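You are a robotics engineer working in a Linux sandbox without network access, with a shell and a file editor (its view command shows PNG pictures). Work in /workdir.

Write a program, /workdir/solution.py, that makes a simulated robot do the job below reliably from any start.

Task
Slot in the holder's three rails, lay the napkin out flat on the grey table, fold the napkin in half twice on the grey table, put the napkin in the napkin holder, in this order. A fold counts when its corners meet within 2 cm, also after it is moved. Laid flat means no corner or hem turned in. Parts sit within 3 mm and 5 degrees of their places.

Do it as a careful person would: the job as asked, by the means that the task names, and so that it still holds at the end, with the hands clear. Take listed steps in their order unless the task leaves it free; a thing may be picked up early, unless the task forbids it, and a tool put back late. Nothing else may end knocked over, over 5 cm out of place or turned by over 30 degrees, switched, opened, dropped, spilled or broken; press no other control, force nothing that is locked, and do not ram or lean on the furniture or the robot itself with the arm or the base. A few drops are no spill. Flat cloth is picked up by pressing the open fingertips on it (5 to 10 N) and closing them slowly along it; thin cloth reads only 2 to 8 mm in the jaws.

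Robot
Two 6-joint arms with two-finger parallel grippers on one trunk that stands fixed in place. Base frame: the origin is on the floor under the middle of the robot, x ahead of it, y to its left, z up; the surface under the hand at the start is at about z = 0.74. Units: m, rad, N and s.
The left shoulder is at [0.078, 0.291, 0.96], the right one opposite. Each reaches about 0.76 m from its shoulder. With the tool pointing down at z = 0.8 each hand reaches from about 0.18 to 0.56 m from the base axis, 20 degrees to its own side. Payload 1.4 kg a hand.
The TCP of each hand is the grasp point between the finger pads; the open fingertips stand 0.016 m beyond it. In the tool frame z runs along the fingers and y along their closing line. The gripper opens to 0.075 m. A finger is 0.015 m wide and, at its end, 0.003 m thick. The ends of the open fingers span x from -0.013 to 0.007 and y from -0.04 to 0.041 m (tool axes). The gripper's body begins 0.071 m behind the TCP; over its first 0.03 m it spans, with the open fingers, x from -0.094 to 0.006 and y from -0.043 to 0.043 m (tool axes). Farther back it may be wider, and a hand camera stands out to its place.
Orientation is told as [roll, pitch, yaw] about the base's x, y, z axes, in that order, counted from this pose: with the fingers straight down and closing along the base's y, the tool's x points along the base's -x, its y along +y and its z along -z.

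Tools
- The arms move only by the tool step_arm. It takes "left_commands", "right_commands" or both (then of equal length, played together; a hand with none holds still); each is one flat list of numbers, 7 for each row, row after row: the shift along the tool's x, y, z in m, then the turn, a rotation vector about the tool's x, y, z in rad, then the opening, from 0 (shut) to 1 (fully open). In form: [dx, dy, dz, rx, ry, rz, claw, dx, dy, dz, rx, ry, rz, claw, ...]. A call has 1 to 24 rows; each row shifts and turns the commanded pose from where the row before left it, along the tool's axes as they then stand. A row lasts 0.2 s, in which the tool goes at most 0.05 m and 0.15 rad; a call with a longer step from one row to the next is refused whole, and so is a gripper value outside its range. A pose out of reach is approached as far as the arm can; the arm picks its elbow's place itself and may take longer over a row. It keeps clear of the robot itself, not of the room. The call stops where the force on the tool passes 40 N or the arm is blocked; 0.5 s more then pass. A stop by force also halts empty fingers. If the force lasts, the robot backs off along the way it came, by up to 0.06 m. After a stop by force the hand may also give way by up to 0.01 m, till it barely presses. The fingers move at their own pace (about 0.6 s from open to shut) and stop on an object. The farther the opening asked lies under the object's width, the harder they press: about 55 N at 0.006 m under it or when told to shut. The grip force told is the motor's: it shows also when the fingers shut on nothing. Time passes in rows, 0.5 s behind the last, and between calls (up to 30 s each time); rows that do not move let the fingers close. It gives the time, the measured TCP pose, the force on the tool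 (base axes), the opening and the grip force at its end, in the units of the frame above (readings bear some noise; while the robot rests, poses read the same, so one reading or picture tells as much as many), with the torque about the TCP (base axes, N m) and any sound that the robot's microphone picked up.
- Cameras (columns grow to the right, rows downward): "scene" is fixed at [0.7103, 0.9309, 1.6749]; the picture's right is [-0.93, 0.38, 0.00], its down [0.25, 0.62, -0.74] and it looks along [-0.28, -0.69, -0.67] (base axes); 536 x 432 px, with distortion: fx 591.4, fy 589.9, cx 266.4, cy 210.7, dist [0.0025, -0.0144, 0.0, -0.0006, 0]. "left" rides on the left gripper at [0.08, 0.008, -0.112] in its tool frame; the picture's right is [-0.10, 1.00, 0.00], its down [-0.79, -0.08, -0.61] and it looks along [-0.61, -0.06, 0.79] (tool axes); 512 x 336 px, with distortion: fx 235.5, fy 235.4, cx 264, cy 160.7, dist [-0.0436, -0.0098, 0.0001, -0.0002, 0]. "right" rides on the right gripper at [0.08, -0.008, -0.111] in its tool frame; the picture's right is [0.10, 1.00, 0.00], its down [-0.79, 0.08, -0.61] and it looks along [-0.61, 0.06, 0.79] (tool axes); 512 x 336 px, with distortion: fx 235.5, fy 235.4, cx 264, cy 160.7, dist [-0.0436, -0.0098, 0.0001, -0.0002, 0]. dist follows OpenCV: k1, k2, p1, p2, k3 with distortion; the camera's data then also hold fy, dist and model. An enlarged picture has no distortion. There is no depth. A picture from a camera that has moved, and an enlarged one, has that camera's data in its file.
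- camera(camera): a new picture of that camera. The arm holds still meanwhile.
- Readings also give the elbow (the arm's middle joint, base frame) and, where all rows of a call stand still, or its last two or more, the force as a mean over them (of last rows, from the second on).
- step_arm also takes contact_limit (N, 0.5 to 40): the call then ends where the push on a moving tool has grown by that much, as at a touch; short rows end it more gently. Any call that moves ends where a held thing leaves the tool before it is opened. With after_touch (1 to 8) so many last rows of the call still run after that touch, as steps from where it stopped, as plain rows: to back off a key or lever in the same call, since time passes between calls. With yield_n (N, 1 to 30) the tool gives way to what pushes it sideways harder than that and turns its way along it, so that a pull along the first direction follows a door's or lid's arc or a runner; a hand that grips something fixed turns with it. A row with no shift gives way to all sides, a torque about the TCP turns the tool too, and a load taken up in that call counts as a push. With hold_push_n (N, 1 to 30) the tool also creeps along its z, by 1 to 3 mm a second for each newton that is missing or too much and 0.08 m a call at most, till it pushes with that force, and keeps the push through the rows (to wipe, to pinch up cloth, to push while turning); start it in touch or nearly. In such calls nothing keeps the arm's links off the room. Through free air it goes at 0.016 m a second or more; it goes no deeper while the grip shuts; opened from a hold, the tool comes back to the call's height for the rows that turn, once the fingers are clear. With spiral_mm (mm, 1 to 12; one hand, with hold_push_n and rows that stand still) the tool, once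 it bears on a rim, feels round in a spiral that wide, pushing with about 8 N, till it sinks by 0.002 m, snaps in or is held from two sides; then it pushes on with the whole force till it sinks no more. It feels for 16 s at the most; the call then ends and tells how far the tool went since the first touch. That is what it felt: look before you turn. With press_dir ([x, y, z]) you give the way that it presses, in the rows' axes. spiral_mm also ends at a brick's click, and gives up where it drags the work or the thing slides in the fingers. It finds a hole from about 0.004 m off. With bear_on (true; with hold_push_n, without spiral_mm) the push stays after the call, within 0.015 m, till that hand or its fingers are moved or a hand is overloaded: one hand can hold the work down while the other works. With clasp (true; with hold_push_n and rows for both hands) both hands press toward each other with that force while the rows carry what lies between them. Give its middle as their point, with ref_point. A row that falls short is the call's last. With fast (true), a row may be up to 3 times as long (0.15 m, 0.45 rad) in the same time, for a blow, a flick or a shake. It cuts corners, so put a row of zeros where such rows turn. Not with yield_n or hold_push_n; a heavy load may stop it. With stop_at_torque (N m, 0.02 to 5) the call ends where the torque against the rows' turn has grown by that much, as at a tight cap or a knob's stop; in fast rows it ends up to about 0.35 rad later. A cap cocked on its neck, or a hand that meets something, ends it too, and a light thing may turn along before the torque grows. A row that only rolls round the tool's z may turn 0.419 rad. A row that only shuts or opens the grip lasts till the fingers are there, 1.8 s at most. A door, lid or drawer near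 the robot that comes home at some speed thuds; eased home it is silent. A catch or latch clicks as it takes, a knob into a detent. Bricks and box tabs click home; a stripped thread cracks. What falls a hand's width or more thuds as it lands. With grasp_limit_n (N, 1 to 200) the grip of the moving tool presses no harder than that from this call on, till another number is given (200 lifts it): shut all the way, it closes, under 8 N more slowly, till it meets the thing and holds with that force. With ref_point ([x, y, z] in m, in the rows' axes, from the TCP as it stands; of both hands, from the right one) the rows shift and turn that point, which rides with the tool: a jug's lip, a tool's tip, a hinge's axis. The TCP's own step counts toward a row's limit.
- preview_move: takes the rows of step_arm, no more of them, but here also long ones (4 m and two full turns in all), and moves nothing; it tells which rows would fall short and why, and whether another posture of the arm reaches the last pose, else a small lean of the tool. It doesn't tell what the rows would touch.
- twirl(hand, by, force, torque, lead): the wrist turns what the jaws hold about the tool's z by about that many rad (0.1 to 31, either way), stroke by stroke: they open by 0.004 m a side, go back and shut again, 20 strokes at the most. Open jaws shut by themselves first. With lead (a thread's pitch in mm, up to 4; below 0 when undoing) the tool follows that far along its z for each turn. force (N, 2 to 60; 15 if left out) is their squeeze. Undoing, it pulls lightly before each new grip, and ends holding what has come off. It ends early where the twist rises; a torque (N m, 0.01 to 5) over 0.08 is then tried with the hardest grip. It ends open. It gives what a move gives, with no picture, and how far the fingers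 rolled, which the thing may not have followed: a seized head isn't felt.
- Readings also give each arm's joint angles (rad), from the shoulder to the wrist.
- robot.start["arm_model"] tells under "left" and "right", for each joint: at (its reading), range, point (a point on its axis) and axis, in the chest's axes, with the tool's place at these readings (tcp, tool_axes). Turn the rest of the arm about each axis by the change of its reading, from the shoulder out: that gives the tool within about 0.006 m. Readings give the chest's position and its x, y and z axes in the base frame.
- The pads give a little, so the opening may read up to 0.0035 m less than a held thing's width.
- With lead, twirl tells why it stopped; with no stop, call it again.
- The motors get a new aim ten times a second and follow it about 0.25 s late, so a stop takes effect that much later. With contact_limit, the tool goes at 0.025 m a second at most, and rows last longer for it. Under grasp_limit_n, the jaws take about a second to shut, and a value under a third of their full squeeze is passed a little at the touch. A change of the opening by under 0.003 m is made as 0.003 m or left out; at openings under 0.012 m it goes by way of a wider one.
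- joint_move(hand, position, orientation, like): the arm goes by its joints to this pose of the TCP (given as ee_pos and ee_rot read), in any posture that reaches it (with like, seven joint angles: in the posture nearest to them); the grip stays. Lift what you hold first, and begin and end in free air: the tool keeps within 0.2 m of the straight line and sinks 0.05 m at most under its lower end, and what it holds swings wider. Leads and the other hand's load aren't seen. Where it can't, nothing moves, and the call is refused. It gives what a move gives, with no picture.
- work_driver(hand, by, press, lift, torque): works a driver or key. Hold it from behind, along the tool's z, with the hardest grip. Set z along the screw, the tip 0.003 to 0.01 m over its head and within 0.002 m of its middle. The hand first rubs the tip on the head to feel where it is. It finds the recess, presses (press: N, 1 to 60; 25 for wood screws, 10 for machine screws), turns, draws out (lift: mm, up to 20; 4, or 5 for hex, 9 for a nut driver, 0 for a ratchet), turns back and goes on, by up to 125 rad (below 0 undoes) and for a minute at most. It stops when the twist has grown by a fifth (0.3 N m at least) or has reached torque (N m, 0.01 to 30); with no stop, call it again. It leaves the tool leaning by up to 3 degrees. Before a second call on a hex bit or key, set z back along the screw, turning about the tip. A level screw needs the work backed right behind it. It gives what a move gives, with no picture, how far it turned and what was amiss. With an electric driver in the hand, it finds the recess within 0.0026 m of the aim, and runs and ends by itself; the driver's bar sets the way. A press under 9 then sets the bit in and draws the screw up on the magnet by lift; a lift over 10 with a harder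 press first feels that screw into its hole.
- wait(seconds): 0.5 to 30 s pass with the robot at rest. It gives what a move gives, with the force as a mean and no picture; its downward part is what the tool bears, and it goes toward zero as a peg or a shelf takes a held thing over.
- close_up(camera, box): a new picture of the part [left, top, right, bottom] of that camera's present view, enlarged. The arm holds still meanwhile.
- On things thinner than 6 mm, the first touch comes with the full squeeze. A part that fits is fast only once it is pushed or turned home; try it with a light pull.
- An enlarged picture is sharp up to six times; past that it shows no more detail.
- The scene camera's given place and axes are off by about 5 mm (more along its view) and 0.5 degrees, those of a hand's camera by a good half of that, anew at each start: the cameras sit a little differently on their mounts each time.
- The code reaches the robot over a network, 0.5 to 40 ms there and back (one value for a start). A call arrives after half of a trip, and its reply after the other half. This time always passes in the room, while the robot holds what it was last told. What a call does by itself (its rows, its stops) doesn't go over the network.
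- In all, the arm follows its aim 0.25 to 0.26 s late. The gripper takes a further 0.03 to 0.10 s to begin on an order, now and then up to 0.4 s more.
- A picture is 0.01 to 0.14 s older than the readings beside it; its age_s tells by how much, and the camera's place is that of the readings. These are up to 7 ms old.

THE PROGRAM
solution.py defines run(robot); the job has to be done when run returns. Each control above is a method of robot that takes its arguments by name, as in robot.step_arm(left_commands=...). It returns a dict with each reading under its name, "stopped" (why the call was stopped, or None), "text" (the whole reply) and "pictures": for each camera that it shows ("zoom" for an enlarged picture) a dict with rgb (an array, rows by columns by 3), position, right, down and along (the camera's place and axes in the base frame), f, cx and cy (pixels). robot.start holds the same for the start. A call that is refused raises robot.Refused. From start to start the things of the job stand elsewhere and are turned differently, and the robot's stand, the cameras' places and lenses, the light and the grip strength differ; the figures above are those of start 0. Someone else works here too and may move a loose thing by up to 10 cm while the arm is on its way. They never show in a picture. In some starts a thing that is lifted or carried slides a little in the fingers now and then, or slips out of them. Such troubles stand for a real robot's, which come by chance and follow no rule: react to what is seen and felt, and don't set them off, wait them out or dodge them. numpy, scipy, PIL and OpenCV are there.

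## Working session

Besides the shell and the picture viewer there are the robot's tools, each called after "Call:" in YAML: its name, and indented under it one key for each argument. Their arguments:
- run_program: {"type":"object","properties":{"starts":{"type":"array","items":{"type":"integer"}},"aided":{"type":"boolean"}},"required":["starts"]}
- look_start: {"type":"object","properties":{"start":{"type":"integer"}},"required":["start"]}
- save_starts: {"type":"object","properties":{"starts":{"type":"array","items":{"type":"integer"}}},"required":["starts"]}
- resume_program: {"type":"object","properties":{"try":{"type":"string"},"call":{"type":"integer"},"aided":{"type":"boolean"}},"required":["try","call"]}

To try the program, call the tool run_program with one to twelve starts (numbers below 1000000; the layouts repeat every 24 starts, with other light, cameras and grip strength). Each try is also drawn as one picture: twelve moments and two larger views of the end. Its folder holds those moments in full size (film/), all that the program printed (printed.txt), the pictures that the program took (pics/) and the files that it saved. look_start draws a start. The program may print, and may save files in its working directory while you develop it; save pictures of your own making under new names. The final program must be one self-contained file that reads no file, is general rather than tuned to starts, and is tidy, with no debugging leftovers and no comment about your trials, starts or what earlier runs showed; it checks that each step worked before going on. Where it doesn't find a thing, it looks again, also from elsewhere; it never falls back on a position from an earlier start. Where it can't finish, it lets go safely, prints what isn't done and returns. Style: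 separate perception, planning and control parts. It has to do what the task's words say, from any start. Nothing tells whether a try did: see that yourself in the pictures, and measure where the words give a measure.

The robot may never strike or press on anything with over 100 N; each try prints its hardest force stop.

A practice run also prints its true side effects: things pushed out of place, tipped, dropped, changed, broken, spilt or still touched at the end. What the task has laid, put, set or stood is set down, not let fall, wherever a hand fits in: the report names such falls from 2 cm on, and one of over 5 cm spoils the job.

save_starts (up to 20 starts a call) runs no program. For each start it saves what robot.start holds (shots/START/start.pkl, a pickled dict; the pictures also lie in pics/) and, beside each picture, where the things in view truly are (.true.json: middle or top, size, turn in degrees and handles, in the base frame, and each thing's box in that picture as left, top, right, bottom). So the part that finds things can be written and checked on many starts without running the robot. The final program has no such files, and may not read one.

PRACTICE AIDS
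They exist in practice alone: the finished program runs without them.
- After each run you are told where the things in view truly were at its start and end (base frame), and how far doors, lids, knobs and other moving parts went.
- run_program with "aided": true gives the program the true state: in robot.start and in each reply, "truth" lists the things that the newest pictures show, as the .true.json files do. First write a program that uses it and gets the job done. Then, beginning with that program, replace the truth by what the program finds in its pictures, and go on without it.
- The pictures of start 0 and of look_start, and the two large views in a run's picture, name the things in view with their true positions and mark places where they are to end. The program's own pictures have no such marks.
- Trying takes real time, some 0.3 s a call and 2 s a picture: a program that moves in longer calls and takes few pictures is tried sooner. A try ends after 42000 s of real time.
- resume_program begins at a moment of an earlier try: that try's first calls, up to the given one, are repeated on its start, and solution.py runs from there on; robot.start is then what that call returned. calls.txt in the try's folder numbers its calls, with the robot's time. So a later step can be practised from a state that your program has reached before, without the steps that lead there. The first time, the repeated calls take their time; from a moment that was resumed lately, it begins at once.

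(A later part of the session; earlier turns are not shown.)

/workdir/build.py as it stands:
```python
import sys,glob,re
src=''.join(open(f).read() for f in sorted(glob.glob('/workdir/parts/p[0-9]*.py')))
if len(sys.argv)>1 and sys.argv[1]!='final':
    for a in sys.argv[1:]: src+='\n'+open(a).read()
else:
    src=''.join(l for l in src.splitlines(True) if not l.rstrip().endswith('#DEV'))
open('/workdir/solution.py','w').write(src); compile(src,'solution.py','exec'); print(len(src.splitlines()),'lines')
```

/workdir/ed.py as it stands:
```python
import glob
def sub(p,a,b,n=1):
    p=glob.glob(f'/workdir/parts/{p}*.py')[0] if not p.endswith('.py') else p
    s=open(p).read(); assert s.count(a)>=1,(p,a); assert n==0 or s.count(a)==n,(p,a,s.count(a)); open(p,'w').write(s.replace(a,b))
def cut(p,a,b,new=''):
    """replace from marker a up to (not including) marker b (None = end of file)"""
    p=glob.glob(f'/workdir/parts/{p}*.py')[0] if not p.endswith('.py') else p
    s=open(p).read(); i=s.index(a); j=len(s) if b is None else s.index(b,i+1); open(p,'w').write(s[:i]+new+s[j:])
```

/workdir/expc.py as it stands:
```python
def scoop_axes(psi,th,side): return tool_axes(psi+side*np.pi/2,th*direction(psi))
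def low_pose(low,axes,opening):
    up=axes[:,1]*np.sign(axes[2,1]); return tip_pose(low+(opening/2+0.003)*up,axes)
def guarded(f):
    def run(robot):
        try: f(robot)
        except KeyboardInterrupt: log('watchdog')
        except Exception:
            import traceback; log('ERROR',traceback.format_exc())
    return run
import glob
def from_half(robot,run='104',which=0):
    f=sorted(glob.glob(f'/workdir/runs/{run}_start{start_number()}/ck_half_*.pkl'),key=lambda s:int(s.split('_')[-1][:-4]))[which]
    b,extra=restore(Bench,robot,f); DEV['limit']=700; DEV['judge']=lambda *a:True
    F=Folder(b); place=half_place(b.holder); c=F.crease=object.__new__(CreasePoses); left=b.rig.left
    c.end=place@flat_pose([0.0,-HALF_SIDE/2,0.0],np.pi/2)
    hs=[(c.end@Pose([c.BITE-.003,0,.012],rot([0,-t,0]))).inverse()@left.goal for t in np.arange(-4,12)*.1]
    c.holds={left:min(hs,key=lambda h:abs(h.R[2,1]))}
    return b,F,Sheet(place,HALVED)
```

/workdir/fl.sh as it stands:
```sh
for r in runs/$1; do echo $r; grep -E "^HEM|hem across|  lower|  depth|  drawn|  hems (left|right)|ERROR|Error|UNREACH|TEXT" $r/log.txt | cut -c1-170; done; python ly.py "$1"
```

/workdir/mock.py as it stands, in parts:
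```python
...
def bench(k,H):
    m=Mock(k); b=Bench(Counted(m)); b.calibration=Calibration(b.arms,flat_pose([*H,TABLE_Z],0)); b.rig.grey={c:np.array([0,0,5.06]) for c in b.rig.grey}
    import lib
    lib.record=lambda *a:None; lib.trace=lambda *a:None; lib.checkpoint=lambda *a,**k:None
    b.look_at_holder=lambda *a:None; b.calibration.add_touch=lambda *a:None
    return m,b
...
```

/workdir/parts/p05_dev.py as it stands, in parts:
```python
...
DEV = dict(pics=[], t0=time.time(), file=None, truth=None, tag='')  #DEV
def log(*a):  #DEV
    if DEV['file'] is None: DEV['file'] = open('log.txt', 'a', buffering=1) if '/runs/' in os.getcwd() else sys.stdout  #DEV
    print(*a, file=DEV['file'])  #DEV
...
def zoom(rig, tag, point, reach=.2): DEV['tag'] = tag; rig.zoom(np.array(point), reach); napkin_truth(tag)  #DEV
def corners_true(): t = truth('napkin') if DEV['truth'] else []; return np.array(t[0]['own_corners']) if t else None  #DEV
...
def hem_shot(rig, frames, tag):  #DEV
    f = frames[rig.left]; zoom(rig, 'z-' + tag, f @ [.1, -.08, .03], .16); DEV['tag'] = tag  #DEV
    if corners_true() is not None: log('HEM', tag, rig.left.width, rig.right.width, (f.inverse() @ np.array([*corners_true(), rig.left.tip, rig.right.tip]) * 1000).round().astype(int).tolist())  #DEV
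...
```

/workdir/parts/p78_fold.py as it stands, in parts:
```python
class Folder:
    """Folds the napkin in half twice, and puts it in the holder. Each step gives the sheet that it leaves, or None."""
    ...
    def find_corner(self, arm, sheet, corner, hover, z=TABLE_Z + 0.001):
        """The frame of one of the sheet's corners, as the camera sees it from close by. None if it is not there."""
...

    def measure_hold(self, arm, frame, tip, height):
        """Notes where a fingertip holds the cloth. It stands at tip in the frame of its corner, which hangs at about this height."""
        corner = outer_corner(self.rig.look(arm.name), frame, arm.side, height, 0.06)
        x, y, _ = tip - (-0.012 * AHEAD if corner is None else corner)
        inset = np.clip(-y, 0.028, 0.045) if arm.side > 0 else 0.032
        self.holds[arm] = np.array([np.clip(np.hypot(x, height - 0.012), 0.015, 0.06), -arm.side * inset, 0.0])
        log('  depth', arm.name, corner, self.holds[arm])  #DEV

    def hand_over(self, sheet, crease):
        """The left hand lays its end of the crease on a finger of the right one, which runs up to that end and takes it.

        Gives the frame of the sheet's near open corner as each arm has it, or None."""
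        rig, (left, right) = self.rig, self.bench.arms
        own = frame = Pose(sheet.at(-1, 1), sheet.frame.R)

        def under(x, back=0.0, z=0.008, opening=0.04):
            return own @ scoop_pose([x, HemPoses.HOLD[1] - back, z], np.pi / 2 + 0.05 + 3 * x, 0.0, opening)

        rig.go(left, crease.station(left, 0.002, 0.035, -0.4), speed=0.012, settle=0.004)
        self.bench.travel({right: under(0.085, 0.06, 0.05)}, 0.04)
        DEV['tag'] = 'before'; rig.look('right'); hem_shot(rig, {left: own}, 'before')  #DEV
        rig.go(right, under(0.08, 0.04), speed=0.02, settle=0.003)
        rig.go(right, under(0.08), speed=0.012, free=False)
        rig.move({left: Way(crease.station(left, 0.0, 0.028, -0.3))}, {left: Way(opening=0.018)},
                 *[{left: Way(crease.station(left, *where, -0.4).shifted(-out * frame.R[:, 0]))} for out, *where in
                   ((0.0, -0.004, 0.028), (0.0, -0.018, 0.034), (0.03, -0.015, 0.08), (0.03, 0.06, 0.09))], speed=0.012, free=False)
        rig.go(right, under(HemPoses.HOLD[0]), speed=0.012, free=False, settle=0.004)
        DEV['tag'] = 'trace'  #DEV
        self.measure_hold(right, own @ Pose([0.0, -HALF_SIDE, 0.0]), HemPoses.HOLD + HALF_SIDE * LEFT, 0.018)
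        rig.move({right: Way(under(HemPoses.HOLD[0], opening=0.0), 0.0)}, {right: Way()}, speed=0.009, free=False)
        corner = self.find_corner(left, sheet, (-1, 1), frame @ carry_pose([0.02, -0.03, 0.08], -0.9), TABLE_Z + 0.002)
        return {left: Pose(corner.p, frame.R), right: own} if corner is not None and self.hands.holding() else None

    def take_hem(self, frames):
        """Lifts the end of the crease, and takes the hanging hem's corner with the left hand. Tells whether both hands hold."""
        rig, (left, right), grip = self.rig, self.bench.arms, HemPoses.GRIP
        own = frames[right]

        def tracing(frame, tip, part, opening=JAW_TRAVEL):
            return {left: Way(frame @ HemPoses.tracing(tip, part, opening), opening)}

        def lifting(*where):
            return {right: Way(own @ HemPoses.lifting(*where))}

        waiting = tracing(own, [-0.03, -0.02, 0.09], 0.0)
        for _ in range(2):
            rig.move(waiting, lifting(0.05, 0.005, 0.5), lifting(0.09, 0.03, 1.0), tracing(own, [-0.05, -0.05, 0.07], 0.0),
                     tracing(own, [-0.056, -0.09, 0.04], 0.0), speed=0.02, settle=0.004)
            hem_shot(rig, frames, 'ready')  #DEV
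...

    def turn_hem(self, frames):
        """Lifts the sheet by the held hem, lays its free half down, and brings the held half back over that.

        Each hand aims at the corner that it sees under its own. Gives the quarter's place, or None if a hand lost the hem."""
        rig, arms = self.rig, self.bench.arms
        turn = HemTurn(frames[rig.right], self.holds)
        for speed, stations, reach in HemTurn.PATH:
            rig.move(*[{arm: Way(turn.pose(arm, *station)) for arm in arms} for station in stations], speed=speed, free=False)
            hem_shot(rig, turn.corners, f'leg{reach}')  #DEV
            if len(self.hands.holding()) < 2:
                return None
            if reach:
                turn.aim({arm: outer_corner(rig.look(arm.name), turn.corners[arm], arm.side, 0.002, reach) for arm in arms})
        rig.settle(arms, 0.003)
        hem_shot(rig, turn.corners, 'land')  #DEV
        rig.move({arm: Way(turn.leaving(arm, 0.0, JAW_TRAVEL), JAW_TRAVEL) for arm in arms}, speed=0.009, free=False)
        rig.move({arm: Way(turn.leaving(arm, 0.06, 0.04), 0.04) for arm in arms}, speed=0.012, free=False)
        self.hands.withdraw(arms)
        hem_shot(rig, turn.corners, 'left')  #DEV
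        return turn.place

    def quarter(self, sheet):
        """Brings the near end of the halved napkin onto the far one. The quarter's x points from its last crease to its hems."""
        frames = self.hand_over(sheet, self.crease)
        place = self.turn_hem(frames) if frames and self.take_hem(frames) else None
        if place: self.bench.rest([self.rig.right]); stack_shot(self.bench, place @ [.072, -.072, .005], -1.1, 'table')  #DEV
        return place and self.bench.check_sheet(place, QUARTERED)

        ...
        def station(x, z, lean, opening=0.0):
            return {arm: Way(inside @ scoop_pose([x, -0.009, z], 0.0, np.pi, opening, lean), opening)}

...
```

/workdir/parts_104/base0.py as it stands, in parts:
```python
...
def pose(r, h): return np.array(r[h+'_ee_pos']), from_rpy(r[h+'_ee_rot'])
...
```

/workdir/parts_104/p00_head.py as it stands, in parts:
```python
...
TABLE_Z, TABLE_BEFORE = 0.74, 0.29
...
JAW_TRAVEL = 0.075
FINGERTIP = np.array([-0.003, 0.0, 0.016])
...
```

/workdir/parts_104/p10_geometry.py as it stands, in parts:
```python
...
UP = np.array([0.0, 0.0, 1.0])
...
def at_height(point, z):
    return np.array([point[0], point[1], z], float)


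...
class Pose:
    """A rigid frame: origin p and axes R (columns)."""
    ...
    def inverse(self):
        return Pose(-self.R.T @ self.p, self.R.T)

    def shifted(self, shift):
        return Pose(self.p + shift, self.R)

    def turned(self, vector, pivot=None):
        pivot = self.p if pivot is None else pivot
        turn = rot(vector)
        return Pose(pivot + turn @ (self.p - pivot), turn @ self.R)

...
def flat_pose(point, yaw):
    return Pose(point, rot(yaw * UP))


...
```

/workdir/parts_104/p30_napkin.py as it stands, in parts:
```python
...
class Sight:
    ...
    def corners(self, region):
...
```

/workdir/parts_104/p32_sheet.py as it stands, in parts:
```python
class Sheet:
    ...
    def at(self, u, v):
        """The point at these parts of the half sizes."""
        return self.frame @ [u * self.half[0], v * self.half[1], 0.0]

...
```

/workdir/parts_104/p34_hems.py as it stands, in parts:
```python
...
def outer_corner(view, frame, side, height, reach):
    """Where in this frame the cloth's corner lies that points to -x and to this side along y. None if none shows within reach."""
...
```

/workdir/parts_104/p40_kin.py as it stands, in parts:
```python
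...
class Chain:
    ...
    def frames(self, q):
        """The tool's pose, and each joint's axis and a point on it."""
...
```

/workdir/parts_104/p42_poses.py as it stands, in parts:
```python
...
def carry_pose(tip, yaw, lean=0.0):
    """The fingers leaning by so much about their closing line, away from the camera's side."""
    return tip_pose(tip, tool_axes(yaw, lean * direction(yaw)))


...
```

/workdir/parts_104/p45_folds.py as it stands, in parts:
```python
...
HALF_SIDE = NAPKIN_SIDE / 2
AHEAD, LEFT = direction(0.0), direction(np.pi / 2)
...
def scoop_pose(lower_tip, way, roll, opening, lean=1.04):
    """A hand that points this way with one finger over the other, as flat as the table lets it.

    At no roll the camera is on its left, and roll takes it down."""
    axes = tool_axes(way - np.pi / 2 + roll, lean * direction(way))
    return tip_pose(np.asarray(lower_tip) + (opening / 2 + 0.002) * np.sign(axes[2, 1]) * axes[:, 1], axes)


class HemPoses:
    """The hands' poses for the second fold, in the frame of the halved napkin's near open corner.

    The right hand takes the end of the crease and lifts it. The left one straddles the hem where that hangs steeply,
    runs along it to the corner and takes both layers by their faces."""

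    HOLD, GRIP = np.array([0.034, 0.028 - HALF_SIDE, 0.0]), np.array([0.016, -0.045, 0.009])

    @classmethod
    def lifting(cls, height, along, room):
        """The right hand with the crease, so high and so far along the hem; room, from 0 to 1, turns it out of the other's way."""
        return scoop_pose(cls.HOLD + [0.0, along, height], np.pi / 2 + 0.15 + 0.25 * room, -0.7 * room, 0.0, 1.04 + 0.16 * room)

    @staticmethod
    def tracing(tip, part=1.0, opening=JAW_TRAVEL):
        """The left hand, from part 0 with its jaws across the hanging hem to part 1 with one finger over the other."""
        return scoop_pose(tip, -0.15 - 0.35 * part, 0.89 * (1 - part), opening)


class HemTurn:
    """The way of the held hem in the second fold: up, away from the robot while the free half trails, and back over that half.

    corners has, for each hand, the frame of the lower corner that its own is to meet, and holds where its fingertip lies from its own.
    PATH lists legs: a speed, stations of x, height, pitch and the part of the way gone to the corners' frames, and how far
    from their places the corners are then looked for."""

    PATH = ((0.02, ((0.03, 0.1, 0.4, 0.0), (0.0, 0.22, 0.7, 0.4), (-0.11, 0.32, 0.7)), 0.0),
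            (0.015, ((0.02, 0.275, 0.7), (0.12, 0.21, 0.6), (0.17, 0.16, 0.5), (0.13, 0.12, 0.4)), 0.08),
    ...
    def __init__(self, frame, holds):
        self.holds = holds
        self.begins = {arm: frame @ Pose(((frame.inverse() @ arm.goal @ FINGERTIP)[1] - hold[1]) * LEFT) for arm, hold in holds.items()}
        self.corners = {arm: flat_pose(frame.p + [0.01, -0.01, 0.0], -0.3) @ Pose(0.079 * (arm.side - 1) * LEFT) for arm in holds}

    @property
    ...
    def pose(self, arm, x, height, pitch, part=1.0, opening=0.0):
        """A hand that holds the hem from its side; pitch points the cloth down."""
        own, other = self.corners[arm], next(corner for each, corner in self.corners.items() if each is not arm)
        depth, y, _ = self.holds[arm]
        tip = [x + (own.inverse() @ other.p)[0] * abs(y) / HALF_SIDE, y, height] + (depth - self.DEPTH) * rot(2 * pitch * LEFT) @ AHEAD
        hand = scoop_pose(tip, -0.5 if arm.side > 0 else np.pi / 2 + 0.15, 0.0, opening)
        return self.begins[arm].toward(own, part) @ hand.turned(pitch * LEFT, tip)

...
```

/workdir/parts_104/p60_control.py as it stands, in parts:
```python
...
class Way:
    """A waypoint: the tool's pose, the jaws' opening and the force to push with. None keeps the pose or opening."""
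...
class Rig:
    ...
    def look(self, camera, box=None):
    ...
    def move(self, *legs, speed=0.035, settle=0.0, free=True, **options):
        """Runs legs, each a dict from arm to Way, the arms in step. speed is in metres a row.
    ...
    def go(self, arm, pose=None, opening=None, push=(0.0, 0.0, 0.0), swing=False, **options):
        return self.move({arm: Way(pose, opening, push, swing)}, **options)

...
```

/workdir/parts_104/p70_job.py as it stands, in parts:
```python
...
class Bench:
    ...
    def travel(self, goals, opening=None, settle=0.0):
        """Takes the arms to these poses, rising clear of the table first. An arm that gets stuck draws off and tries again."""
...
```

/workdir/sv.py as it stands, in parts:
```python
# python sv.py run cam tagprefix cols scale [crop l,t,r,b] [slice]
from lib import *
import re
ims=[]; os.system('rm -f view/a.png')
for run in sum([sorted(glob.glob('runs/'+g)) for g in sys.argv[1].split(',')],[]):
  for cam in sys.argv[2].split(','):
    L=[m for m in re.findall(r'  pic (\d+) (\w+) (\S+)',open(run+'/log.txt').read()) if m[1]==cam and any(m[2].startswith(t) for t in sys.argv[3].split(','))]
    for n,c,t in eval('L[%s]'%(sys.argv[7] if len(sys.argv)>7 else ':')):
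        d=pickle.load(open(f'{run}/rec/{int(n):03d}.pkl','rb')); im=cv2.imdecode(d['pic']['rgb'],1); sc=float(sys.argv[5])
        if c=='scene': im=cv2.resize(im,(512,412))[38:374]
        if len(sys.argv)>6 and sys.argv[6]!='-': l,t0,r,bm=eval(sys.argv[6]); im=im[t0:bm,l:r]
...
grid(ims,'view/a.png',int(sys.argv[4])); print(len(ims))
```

View /workdir/view/a.png

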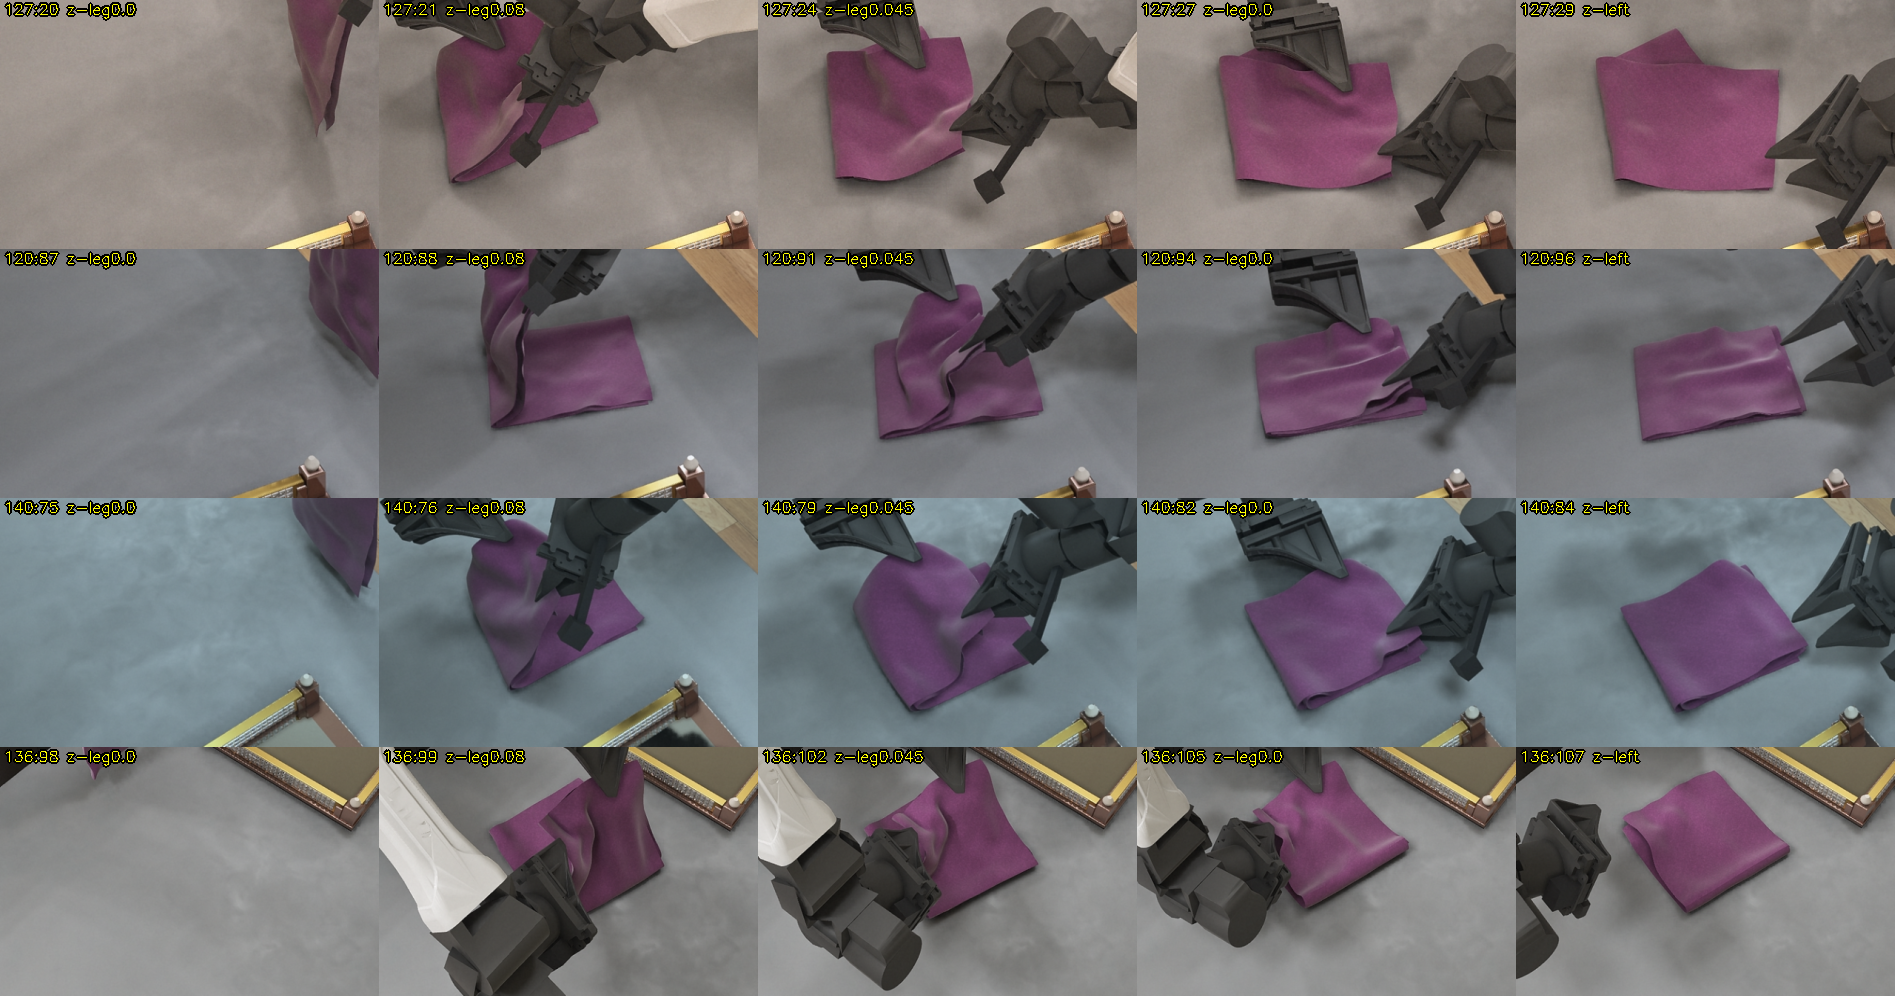

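```bash
cd /workdir; python - <<'E'
from ed import *
cut('p45','class HemPoses:','class HemTurn:','''class HemPoses:
    """The hands' poses for the second fold, in the frame of the halved napkin's near open corner.

    The right hand takes the crease near its end and lifts it. The left one puts a finger under the raised hem,
    runs along it to the corner and takes both layers by their faces."""

    HOLD, GRIP = np.array([0.044, 0.026 - HALF_SIDE, 0.0]), np.array([0.03, -0.042, 0.012])

    @staticmethod
    def holding(tip, raised=0.0, opening=0.0):
        """The right hand at the crease; raised, from 0 to 1, tips the end of the crease up."""
        return scoop_pose(tip, np.pi / 2 + 0.15, -0.3 * raised, opening, 1.04 + 0.16 * raised)

    @staticmethod
    def tracing(tip, roll=0.0, opening=JAW_TRAVEL):
        """The left hand at the hem; roll keeps it clear of the other hand and of the stand."""
        return scoop_pose(tip, -0.5 - 0.15 * roll, roll, opening)


''')
sub('p45','''        self.begins = {arm: frame @ Pose(((frame.inverse() @ arm.goal @ FINGERTIP)[1] - hold[1]) * LEFT) for arm, hold in holds.items()}
        self.corners = {arm: flat_pose(frame.p + [0.01, -0.01, 0.0], -0.3) @ Pose(0.079 * (arm.side - 1) * LEFT) for arm in holds}
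''','''        sides = {arm: Pose(((frame.inverse() @ arm.goal @ FINGERTIP)[1] - hold[1]) * LEFT) for arm, hold in holds.items()}
        self.begins = {arm: frame @ side for arm, side in sides.items()}
        self.corners = {arm: flat_pose(frame.p + [0.01, -0.01, 0.0], -0.3) @ side for arm, side in sides.items()}
''')
sub('p45','''        hand = scoop_pose(tip, -0.5 if arm.side > 0 else np.pi / 2 + 0.15, 0.0, opening)
''','''        hand = (HemPoses.tracing if arm.side > 0 else HemPoses.holding)(tip, 0.0, opening)
''')
cut('p78','    def measure_hold(','    def turn_hem(','''    def hand_over(self, sheet, crease):
        """The left hand lays its end of the crease on a finger of the right one, which runs up to that end and takes it.

        Gives the frame of the sheet's near open corner as each arm has it, or None."""
        rig, (left, right) = self.rig, self.bench.arms
        own = Pose(sheet.at(-1, 1), sheet.frame.R)

        def under(x, back=0.0, z=0.008, opening=0.04):
            return own @ HemPoses.holding([x, HemPoses.HOLD[1] - back, z], 0.0, opening).turned(3 * (x - 0.035) * UP, [x, HemPoses.HOLD[1], z])

        rig.go(left, crease.station(left, 0.002, 0.035, -0.4), speed=0.012, settle=0.004)
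        self.bench.travel({right: under(0.085, 0.06, 0.05)}, 0.04)
        DEV['tag'] = 'before'; rig.look('right'); hem_shot(rig, {left: own}, 'before')  #DEV
        rig.go(right, under(0.08, 0.04), speed=0.02, settle=0.003)
        rig.go(right, under(0.08), speed=0.012, free=False)
        rig.move({left: Way(crease.station(left, 0.0, 0.028, -0.3))}, {left: Way(opening=0.018)},
                 *[{left: Way(crease.station(left, *where, -0.4).shifted(-out * own.R[:, 0]))} for out, *where in
                   ((0.0, -0.004, 0.028), (0.0, -0.018, 0.034), (0.03, -0.015, 0.08), (0.03, 0.06, 0.09))], speed=0.012, free=False)
        rig.go(right, under(HemPoses.HOLD[0]), speed=0.012, free=False, settle=0.004)
        DEV['tag'] = 'trace'  #DEV
        end = outer_corner(rig.look("right"), own @ Pose(-HALF_SIDE * LEFT), -1, 0.018, 0.06)
        end = -0.012 if end is None else np.clip(end[0], -0.03, 0.01)
        log('  depth right', end)  #DEV
        x = HemPoses.HOLD[0] + min(end, 0.0)
        rig.move({right: Way(under(x))}, {right: Way(under(x, opening=0.0), 0.0)}, {right: Way()}, speed=0.009, free=False)
        self.holds[right] = np.array([x - end, 0.03, 0.0])
        corner = self.find_corner(left, sheet, (-1, 1), own @ carry_pose([0.02, -0.03, 0.08], -0.9), TABLE_Z + 0.002)
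        return {left: Pose(corner.p, own.R), right: own @ Pose(end * AHEAD)} if corner is not None and self.hands.holding() else None

    def take_hem(self, frames):
        """Lifts the end of the crease, and takes the hem's corner with the left hand. Tells whether both hands hold."""
        rig, (left, right), grip = self.rig, self.bench.arms, HemPoses.GRIP

        def tracing(tip, roll=0.0, opening=JAW_TRAVEL):
            return {left: Way(frames[left] @ HemPoses.tracing(tip, roll, opening), opening)}

        def lifting(height, raised):
            return {right: Way(frames[right] @ HemPoses.holding([self.holds[right][0], HemPoses.HOLD[1] + 0.004, height], raised))}

        rig.move(tracing([-0.025, -0.05, 0.06], 0.3) | lifting(0.045, 1.0), tracing([-0.022, -0.118, 0.03], 0.4),
                 tracing([-0.02, -0.122, 0.014], 0.4), speed=0.02, settle=0.003)
        hem_shot(rig, frames, 'ready'); rig.look('left')  #DEV
        rig.move(tracing([0.03, -0.122, 0.012], 0.35), tracing([0.032, -0.085, 0.013], 0.2), tracing(grip) | lifting(0.03, 0.6), speed=0.012, free=False)
        hem_shot(rig, frames, 'at'); rig.look('left')  #DEV
        self.holds[left] = at_height(grip, 0.0)
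        rig.move(tracing(grip + 0.003 * UP, 0.0, 0.0), {left: Way()}, speed=0.009, free=False)
        hem_shot(rig, frames, 'aside')  #DEV
        return len(self.hands.holding()) == 2

''')
sub('p78','HemTurn(frames[rig.right], self.holds)','HemTurn(frames[rig.right], self.holds)')
sub('p45','frame.p + [0.01, -0.01, 0.0]','frame.p + [0.02, -0.015, 0.0]')
E
cat > exp.py <<'E'
def turn_hem(self, frames):
    rig, arms = self.rig, self.bench.arms
    turn = HemTurn(frames[rig.right], self.holds)
    speed, stations, reach = HemTurn.PATH[0]
    rig.move(*[{arm: Way(turn.pose(arm, *station)) for arm in arms} for station in stations], speed=speed, free=False)
    for k,(dz,pitch) in enumerate(((0,.7),(-.012,.7),(.012,.7),(0,.7),(0,1.1))):
        st=(*stations[-1][:2],pitch)
        rig.move({rig.right:Way(turn.pose(rig.right,*st).shifted(dz*UP))},speed=.012,settle=.002); rig.robot.wait(seconds=1.5)
        f=turn.corners[rig.left]; zoom(rig,'z-p%d'%k,f@[-.11,-.08,.17],.17)
        log('HEM',k,(f.inverse() @ np.array([*corners_true(), rig.left.tip, rig.right.tip]) * 1000).round().astype(int).tolist()); DEV['tag']='p%d'%k; rig.look('right'); rig.look('left')
Folder.turn_hem=turn_hem
@guarded
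def run(robot):
    b,F,s=from_half(robot)
    s=F.quarter(s)
E
python build.py expc.py exp.py
```

```text
2886 lines
```

Call:
resume_program:
  try: "104_start127"
  call: 259
  aided: true

```text
start 127: the program ran to its end; ended at 425 s after 63 calls; force stops 0; side effects: napkin is still touched; picture: runs/108_start127/film.png
truly, at the start (base frame, m): rhinestone rail middle [0.203, 0.166, 0.752], turned -91.0 degrees; rhinestone rail middle [0.236, 0.188, 0.752], turned -92.0 degrees; rhinestone rail middle [0.274, 0.16, 0.752], turned -93.0 degrees; napkin middle [0.356, -0.144, 0.757], its own corners [[0.411, -0.12, 0.741], [0.461, -0.184, 0.754], [0.333, -0.252, 0.746], [0.279, -0.039, 0.741]], 34% lying open; grey table top [0.495, -0.07, 0.74], turned -90.0 degrees; napkin holder top [0.44, 0.205, 0.748], turned -90.0 degrees; napkin holder middle [0.44, 0.205, 0.766], turned -90.0 degrees; little drawer middle [0.399, 0.415, 0.755], turned -90.0 degrees; little drawer middle [0.244, 0.455, 0.755], turned -90.0 degrees; chest top middle [0.405, 0.558, 0.755], turned -90.0 degrees; little drawer middle [0.244, 0.58, 0.755], turned -90.0 degrees
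truly, at the end (base frame, m): rhinestone rail middle [0.439, 0.091, 0.76], turned 0.0 degrees; rhinestone rail middle [0.438, 0.321, 0.76], turned 0.0 degrees; rhinestone rail middle [0.554, 0.205, 0.76], turned -90.0 degrees; napkin middle [0.28, -0.051, 0.932], its own corners [[0.281, 0.03, 1.099], [0.305, 0.017, 0.765], [0.298, 0.009, 0.762], [0.268, 0.032, 1.088]], 8% lying open; grey table top [0.495, -0.07, 0.74], turned -90.0 degrees; napkin holder top [0.439, 0.206, 0.748], turned -90.0 degrees; napkin holder middle [0.439, 0.206, 0.766], turned -90.0 degrees
```

```bash
cd /workdir; sh fl.sh '108*'; python sv.py '108*' scene,left,right z-p,p 5 0.74
```

```text
runs/108_start127
HEM before 0.0018 0.0408 [[-17, -15, 7], [314, 8, 2], [320, 1, 1], [-14, -13, 1], [12, -144, 33], [90, -190, 68]]
  depth right -0.020025301303636545
HEM ready 0.0728 0.0018 [[-2, -12, 5], [329, 6, 1], [334, -1, 1], [1, -10, 1], [6, -121, 45], [39, -136, 46]]
HEM at 0.0728 0.0018 [[13, 1, 31], [329, 6, 1], [334, -1, 1], [10, -2, 14], [47, -50, 45], [45, -132, 34]]
HEM aside 0.002 0.0018 [[13, 0, 35], [329, 6, 1], [335, -1, 1], [11, -4, 16], [30, -40, 15], [45, -132, 34]]
HEM 0 [[-119, 3, 357], [-79, -35, 27], [-81, -42, 24], [-131, -2, 347], [-110, -41, 329], [-108, -131, 316]]
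HEM 1 [[-117, 1, 358], [-85, -9, 25], [-89, -16, 21], [-130, -2, 347], [-110, -41, 329], [-106, -132, 300]]
HEM 2 [[-120, 1, 357], [-77, -50, 30], [-81, -59, 27], [-131, -4, 348], [-110, -42, 330], [-108, -132, 326]]
HEM 3 [[-119, 0, 358], [-79, -25, 26], [-83, -32, 23], [-131, -3, 348], [-110, -42, 330], [-107, -133, 311]]
HEM 4 [[-117, 0, 359], [-90, -5, 25], [-95, -15, 22], [-130, -2, 348], [-110, -42, 330], [-110, -131, 312]]
108_start127 
15
```

View /workdir/view/a.png

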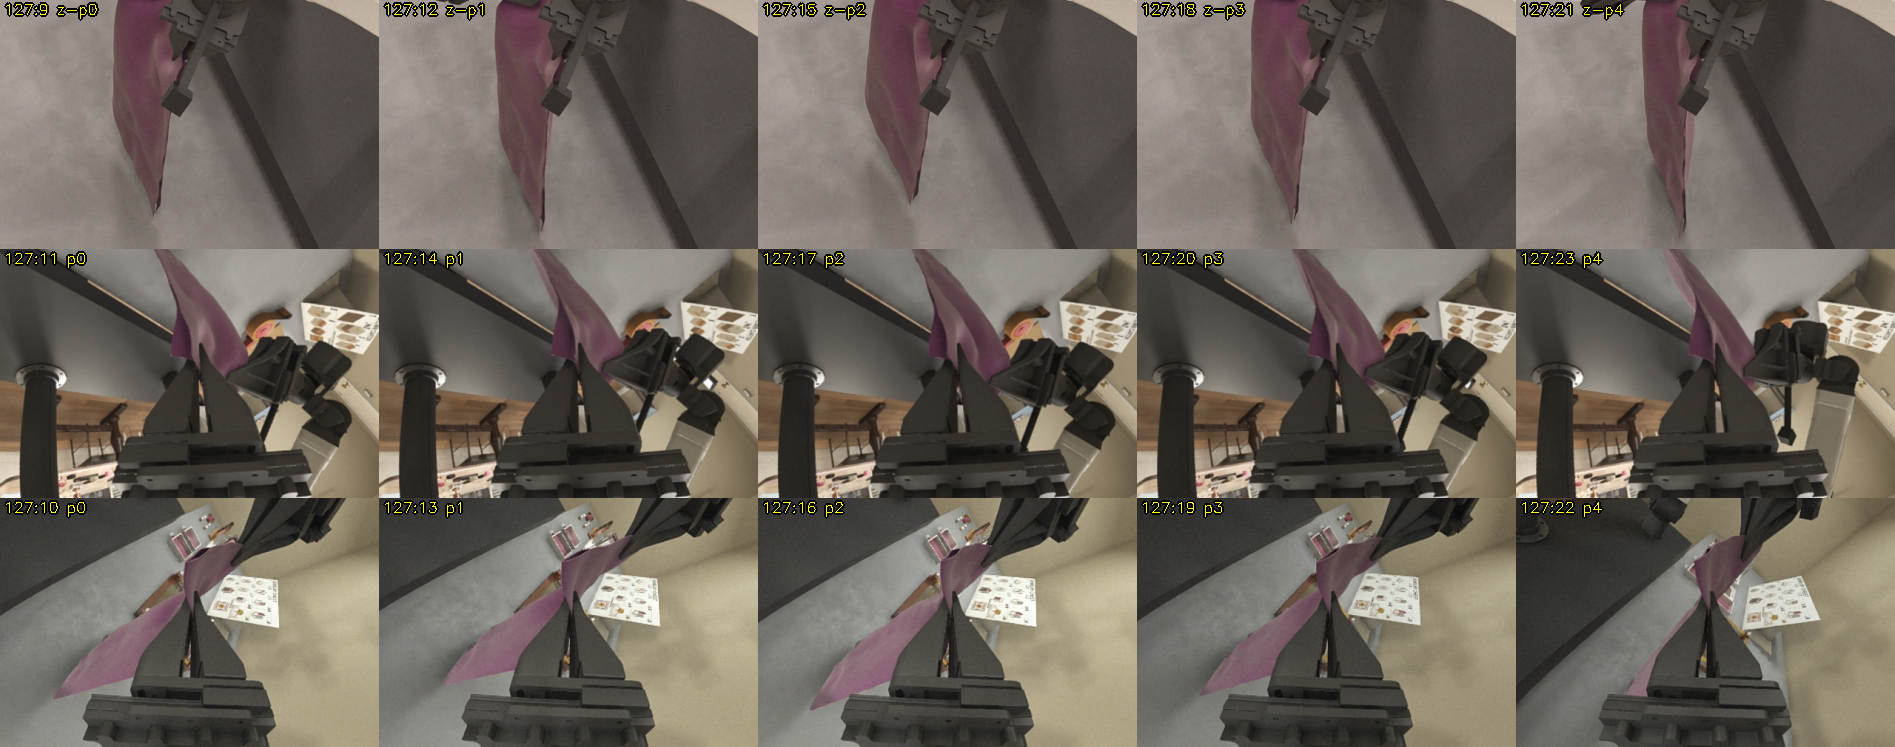

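```bash
cd /workdir && wc -l parts/*.py && cat parts/p45*.py
```

```text
    18 parts/base0.py
    93 parts/dev.py
    35 parts/p00_head.py
    70 parts/p05_dev.py
    95 parts/p10_geometry.py
   185 parts/p20_view.py
   103 parts/p22_holder.py
    93 parts/p24_calibration.py
   116 parts/p26_rails.py
   115 parts/p30_napkin.py
    66 parts/p32_sheet.py
    28 parts/p34_hems.py
   108 parts/p40_kin.py
   132 parts/p42_poses.py
   204 parts/p44_grips.py
   111 parts/p45_folds.py
    97 parts/p46_slots.py
   246 parts/p60_control.py
   162 parts/p70_job.py
   155 parts/p72_cloth.py
   185 parts/p74_spread.py
   233 parts/p76_rails.py
   264 parts/p78_fold.py
    47 parts/p90_run.py
  2961 total


# =============================================================================
# Planning: the folds
# =============================================================================

HALF_SIDE = NAPKIN_SIDE / 2
AHEAD, LEFT = direction(0.0), direction(np.pi / 2)


def half_place(holder):
    """Where the halved napkin is to lie for both hands to reach its near end: x runs along it, y from its crease to its hems."""
    corner = [0.39, min(holder.p[1] - np.interp(holder.p[0], (0.45, 0.49), (0.205, 0.17)), 0.02), TABLE_Z]
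    return flat_pose(corner, -0.55) @ Pose([HALF_SIDE, -HALF_SIDE / 2, 0.0])


class CreasePoses:
    """The poses of hands that hold the first crease, on its way from the pinched line to its place.

    The frames' x point at the hems. BITE is how far the cloth reaches up between the fingers."""

    BITE = 0.02

    def __init__(self, left, right, place):
        self.end = place @ flat_pose([0.0, -HALF_SIDE / 2, 0.0], np.pi / 2)
        self.line = flat_pose(at_height((left.tip + right.tip) / 2, TABLE_Z + 0.012), heading(left.tip - right.tip) - np.pi / 2)
        self.holds = {arm: self.line.inverse() @ tip_pose(at_height(arm.tip, (arm.goal @ FINGERTIP)[2]), arm.pose.R) for arm in (left, right)}

    def station(self, arm, back, height, tilt=0.5):
        """The hand so far before the end and so high, its fingers pointing at the hems by as near to tilt as they can."""
        poses = [self.end @ Pose([self.BITE + back, 0.0, height], rot([0.0, -each, 0.0])) @ self.holds[arm]
                 for each in sorted(np.arange(-4, 12) * 0.1, key=lambda other: abs(other - tilt))]
        return next((pose for pose in poses if can_hold(arm, pose)), poses[0])

    def path(self, arm):
        """Up till both halves hang free, and then back and down so that they trail."""
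        free = HALF_SIDE - 0.028
        top = self.station(arm, free + 0.12, free + 0.042)
        return ([arching(self.line @ self.holds[arm], top, part, up) for part, up in ((0.0, 0.35), (0.15, 0.7), (0.4, 1.0), (0.7, 1.0), (1.0, 1.0))],
                [self.station(arm, *where) for where in ((free - 0.03, free - 0.015), (0.012, 0.025), (-0.003, 0.012))])


def scoop_pose(lower_tip, way, roll, opening, lean=1.04):
    """A hand that points this way with one finger over the other, as flat as the table lets it.

    At no roll the camera is on its left, and roll takes it down."""
    axes = tool_axes(way - np.pi / 2 + roll, lean * direction(way))
    return tip_pose(np.asarray(lower_tip) + (opening / 2 + 0.002) * np.sign(axes[2, 1]) * axes[:, 1], axes)


class HemPoses:
    """The hands' poses for the second fold, in the frame of the halved napkin's near open corner.

    The right hand takes the crease near its end and lifts it. The left one puts a finger under the raised hem,
    runs along it to the corner and takes both layers by their faces."""

    HOLD, GRIP = np.array([0.044, 0.026 - HALF_SIDE, 0.0]), np.array([0.03, -0.042, 0.012])

    @staticmethod
    def holding(tip, raised=0.0, opening=0.0):
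        """The right hand at the crease; raised, from 0 to 1, tips the end of the crease up."""
        return scoop_pose(tip, np.pi / 2 + 0.15, -0.3 * raised, opening, 1.04 + 0.16 * raised)

    @staticmethod
    def tracing(tip, roll=0.0, opening=JAW_TRAVEL):
        """The left hand at the hem; roll keeps it clear of the other hand and of the stand."""
        return scoop_pose(tip, -0.5 - 0.15 * roll, roll, opening)


class HemTurn:
    """The way of the held hem in the second fold: up, away from the robot while the free half trails, and back over that half.

    corners has, for each hand, the frame of the lower corner that its own is to meet, and holds where its fingertip lies from its own.
    PATH lists legs: a speed, stations of x, height, pitch and the part of the way gone to the corners' frames, and how far
    from their places the corners are then looked for."""

    PATH = ((0.02, ((0.03, 0.1, 0.4, 0.0), (0.0, 0.22, 0.7, 0.4), (-0.11, 0.32, 0.7)), 0.0),
            (0.015, ((0.02, 0.275, 0.7), (0.12, 0.21, 0.6), (0.17, 0.16, 0.5), (0.13, 0.12, 0.4)), 0.08),
            (0.012, ((0.08, 0.065, 0.1),), 0.045),
            (0.012, ((0.03, 0.012, 0.0),), 0.0))
    DEPTH = 0.036

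    def __init__(self, frame, holds):
        self.holds = holds
        sides = {arm: Pose(((frame.inverse() @ arm.goal @ FINGERTIP)[1] - hold[1]) * LEFT) for arm, hold in holds.items()}
        self.begins = {arm: frame @ side for arm, side in sides.items()}
        self.corners = {arm: flat_pose(frame.p + [0.02, -0.015, 0.0], -0.3) @ side for arm, side in sides.items()}

    @property
    def place(self):
        one, other = self.corners.values()
        return one.toward(other, 0.5) @ flat_pose([HALF_SIDE / 2, 0.0, 0.0], np.pi)

    def aim(self, seen):
        """Moves the frames to where the corners were seen. One that was not seen goes with the other."""
        log('  lower', {a.name: None if s is None else (s[:2] * 1000).round() for a, s in seen.items()})  #DEV
        found = [shift for shift in seen.values() if shift is not None]
        mean = np.mean(found or [np.zeros(3)], axis=0)
        for arm, shift in seen.items():
            self.corners[arm] @= Pose(mean if shift is None else mean + np.clip(shift - mean, -0.015 * AHEAD, 0.015 * AHEAD))

    def pose(self, arm, x, height, pitch, part=1.0, opening=0.0):
        """A hand that holds the hem from its side; pitch points the cloth down."""
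        own, other = self.corners[arm], next(corner for each, corner in self.corners.items() if each is not arm)
        depth, y, _ = self.holds[arm]
        tip = [x + (own.inverse() @ other.p)[0] * abs(y) / HALF_SIDE, y, height] + (depth - self.DEPTH) * rot(2 * pitch * LEFT) @ AHEAD
        hand = (HemPoses.tracing if arm.side > 0 else HemPoses.holding)(tip, 0.0, opening)
        return self.begins[arm].toward(own, part) @ hand.turned(pitch * LEFT, tip)

    def leaving(self, arm, aside, opening):
        return self.pose(arm, 0.03 - aside / 8, 0.011, 0.0, 1.0, opening).shifted(aside * arm.side * self.corners[arm].R[:, 1])
```

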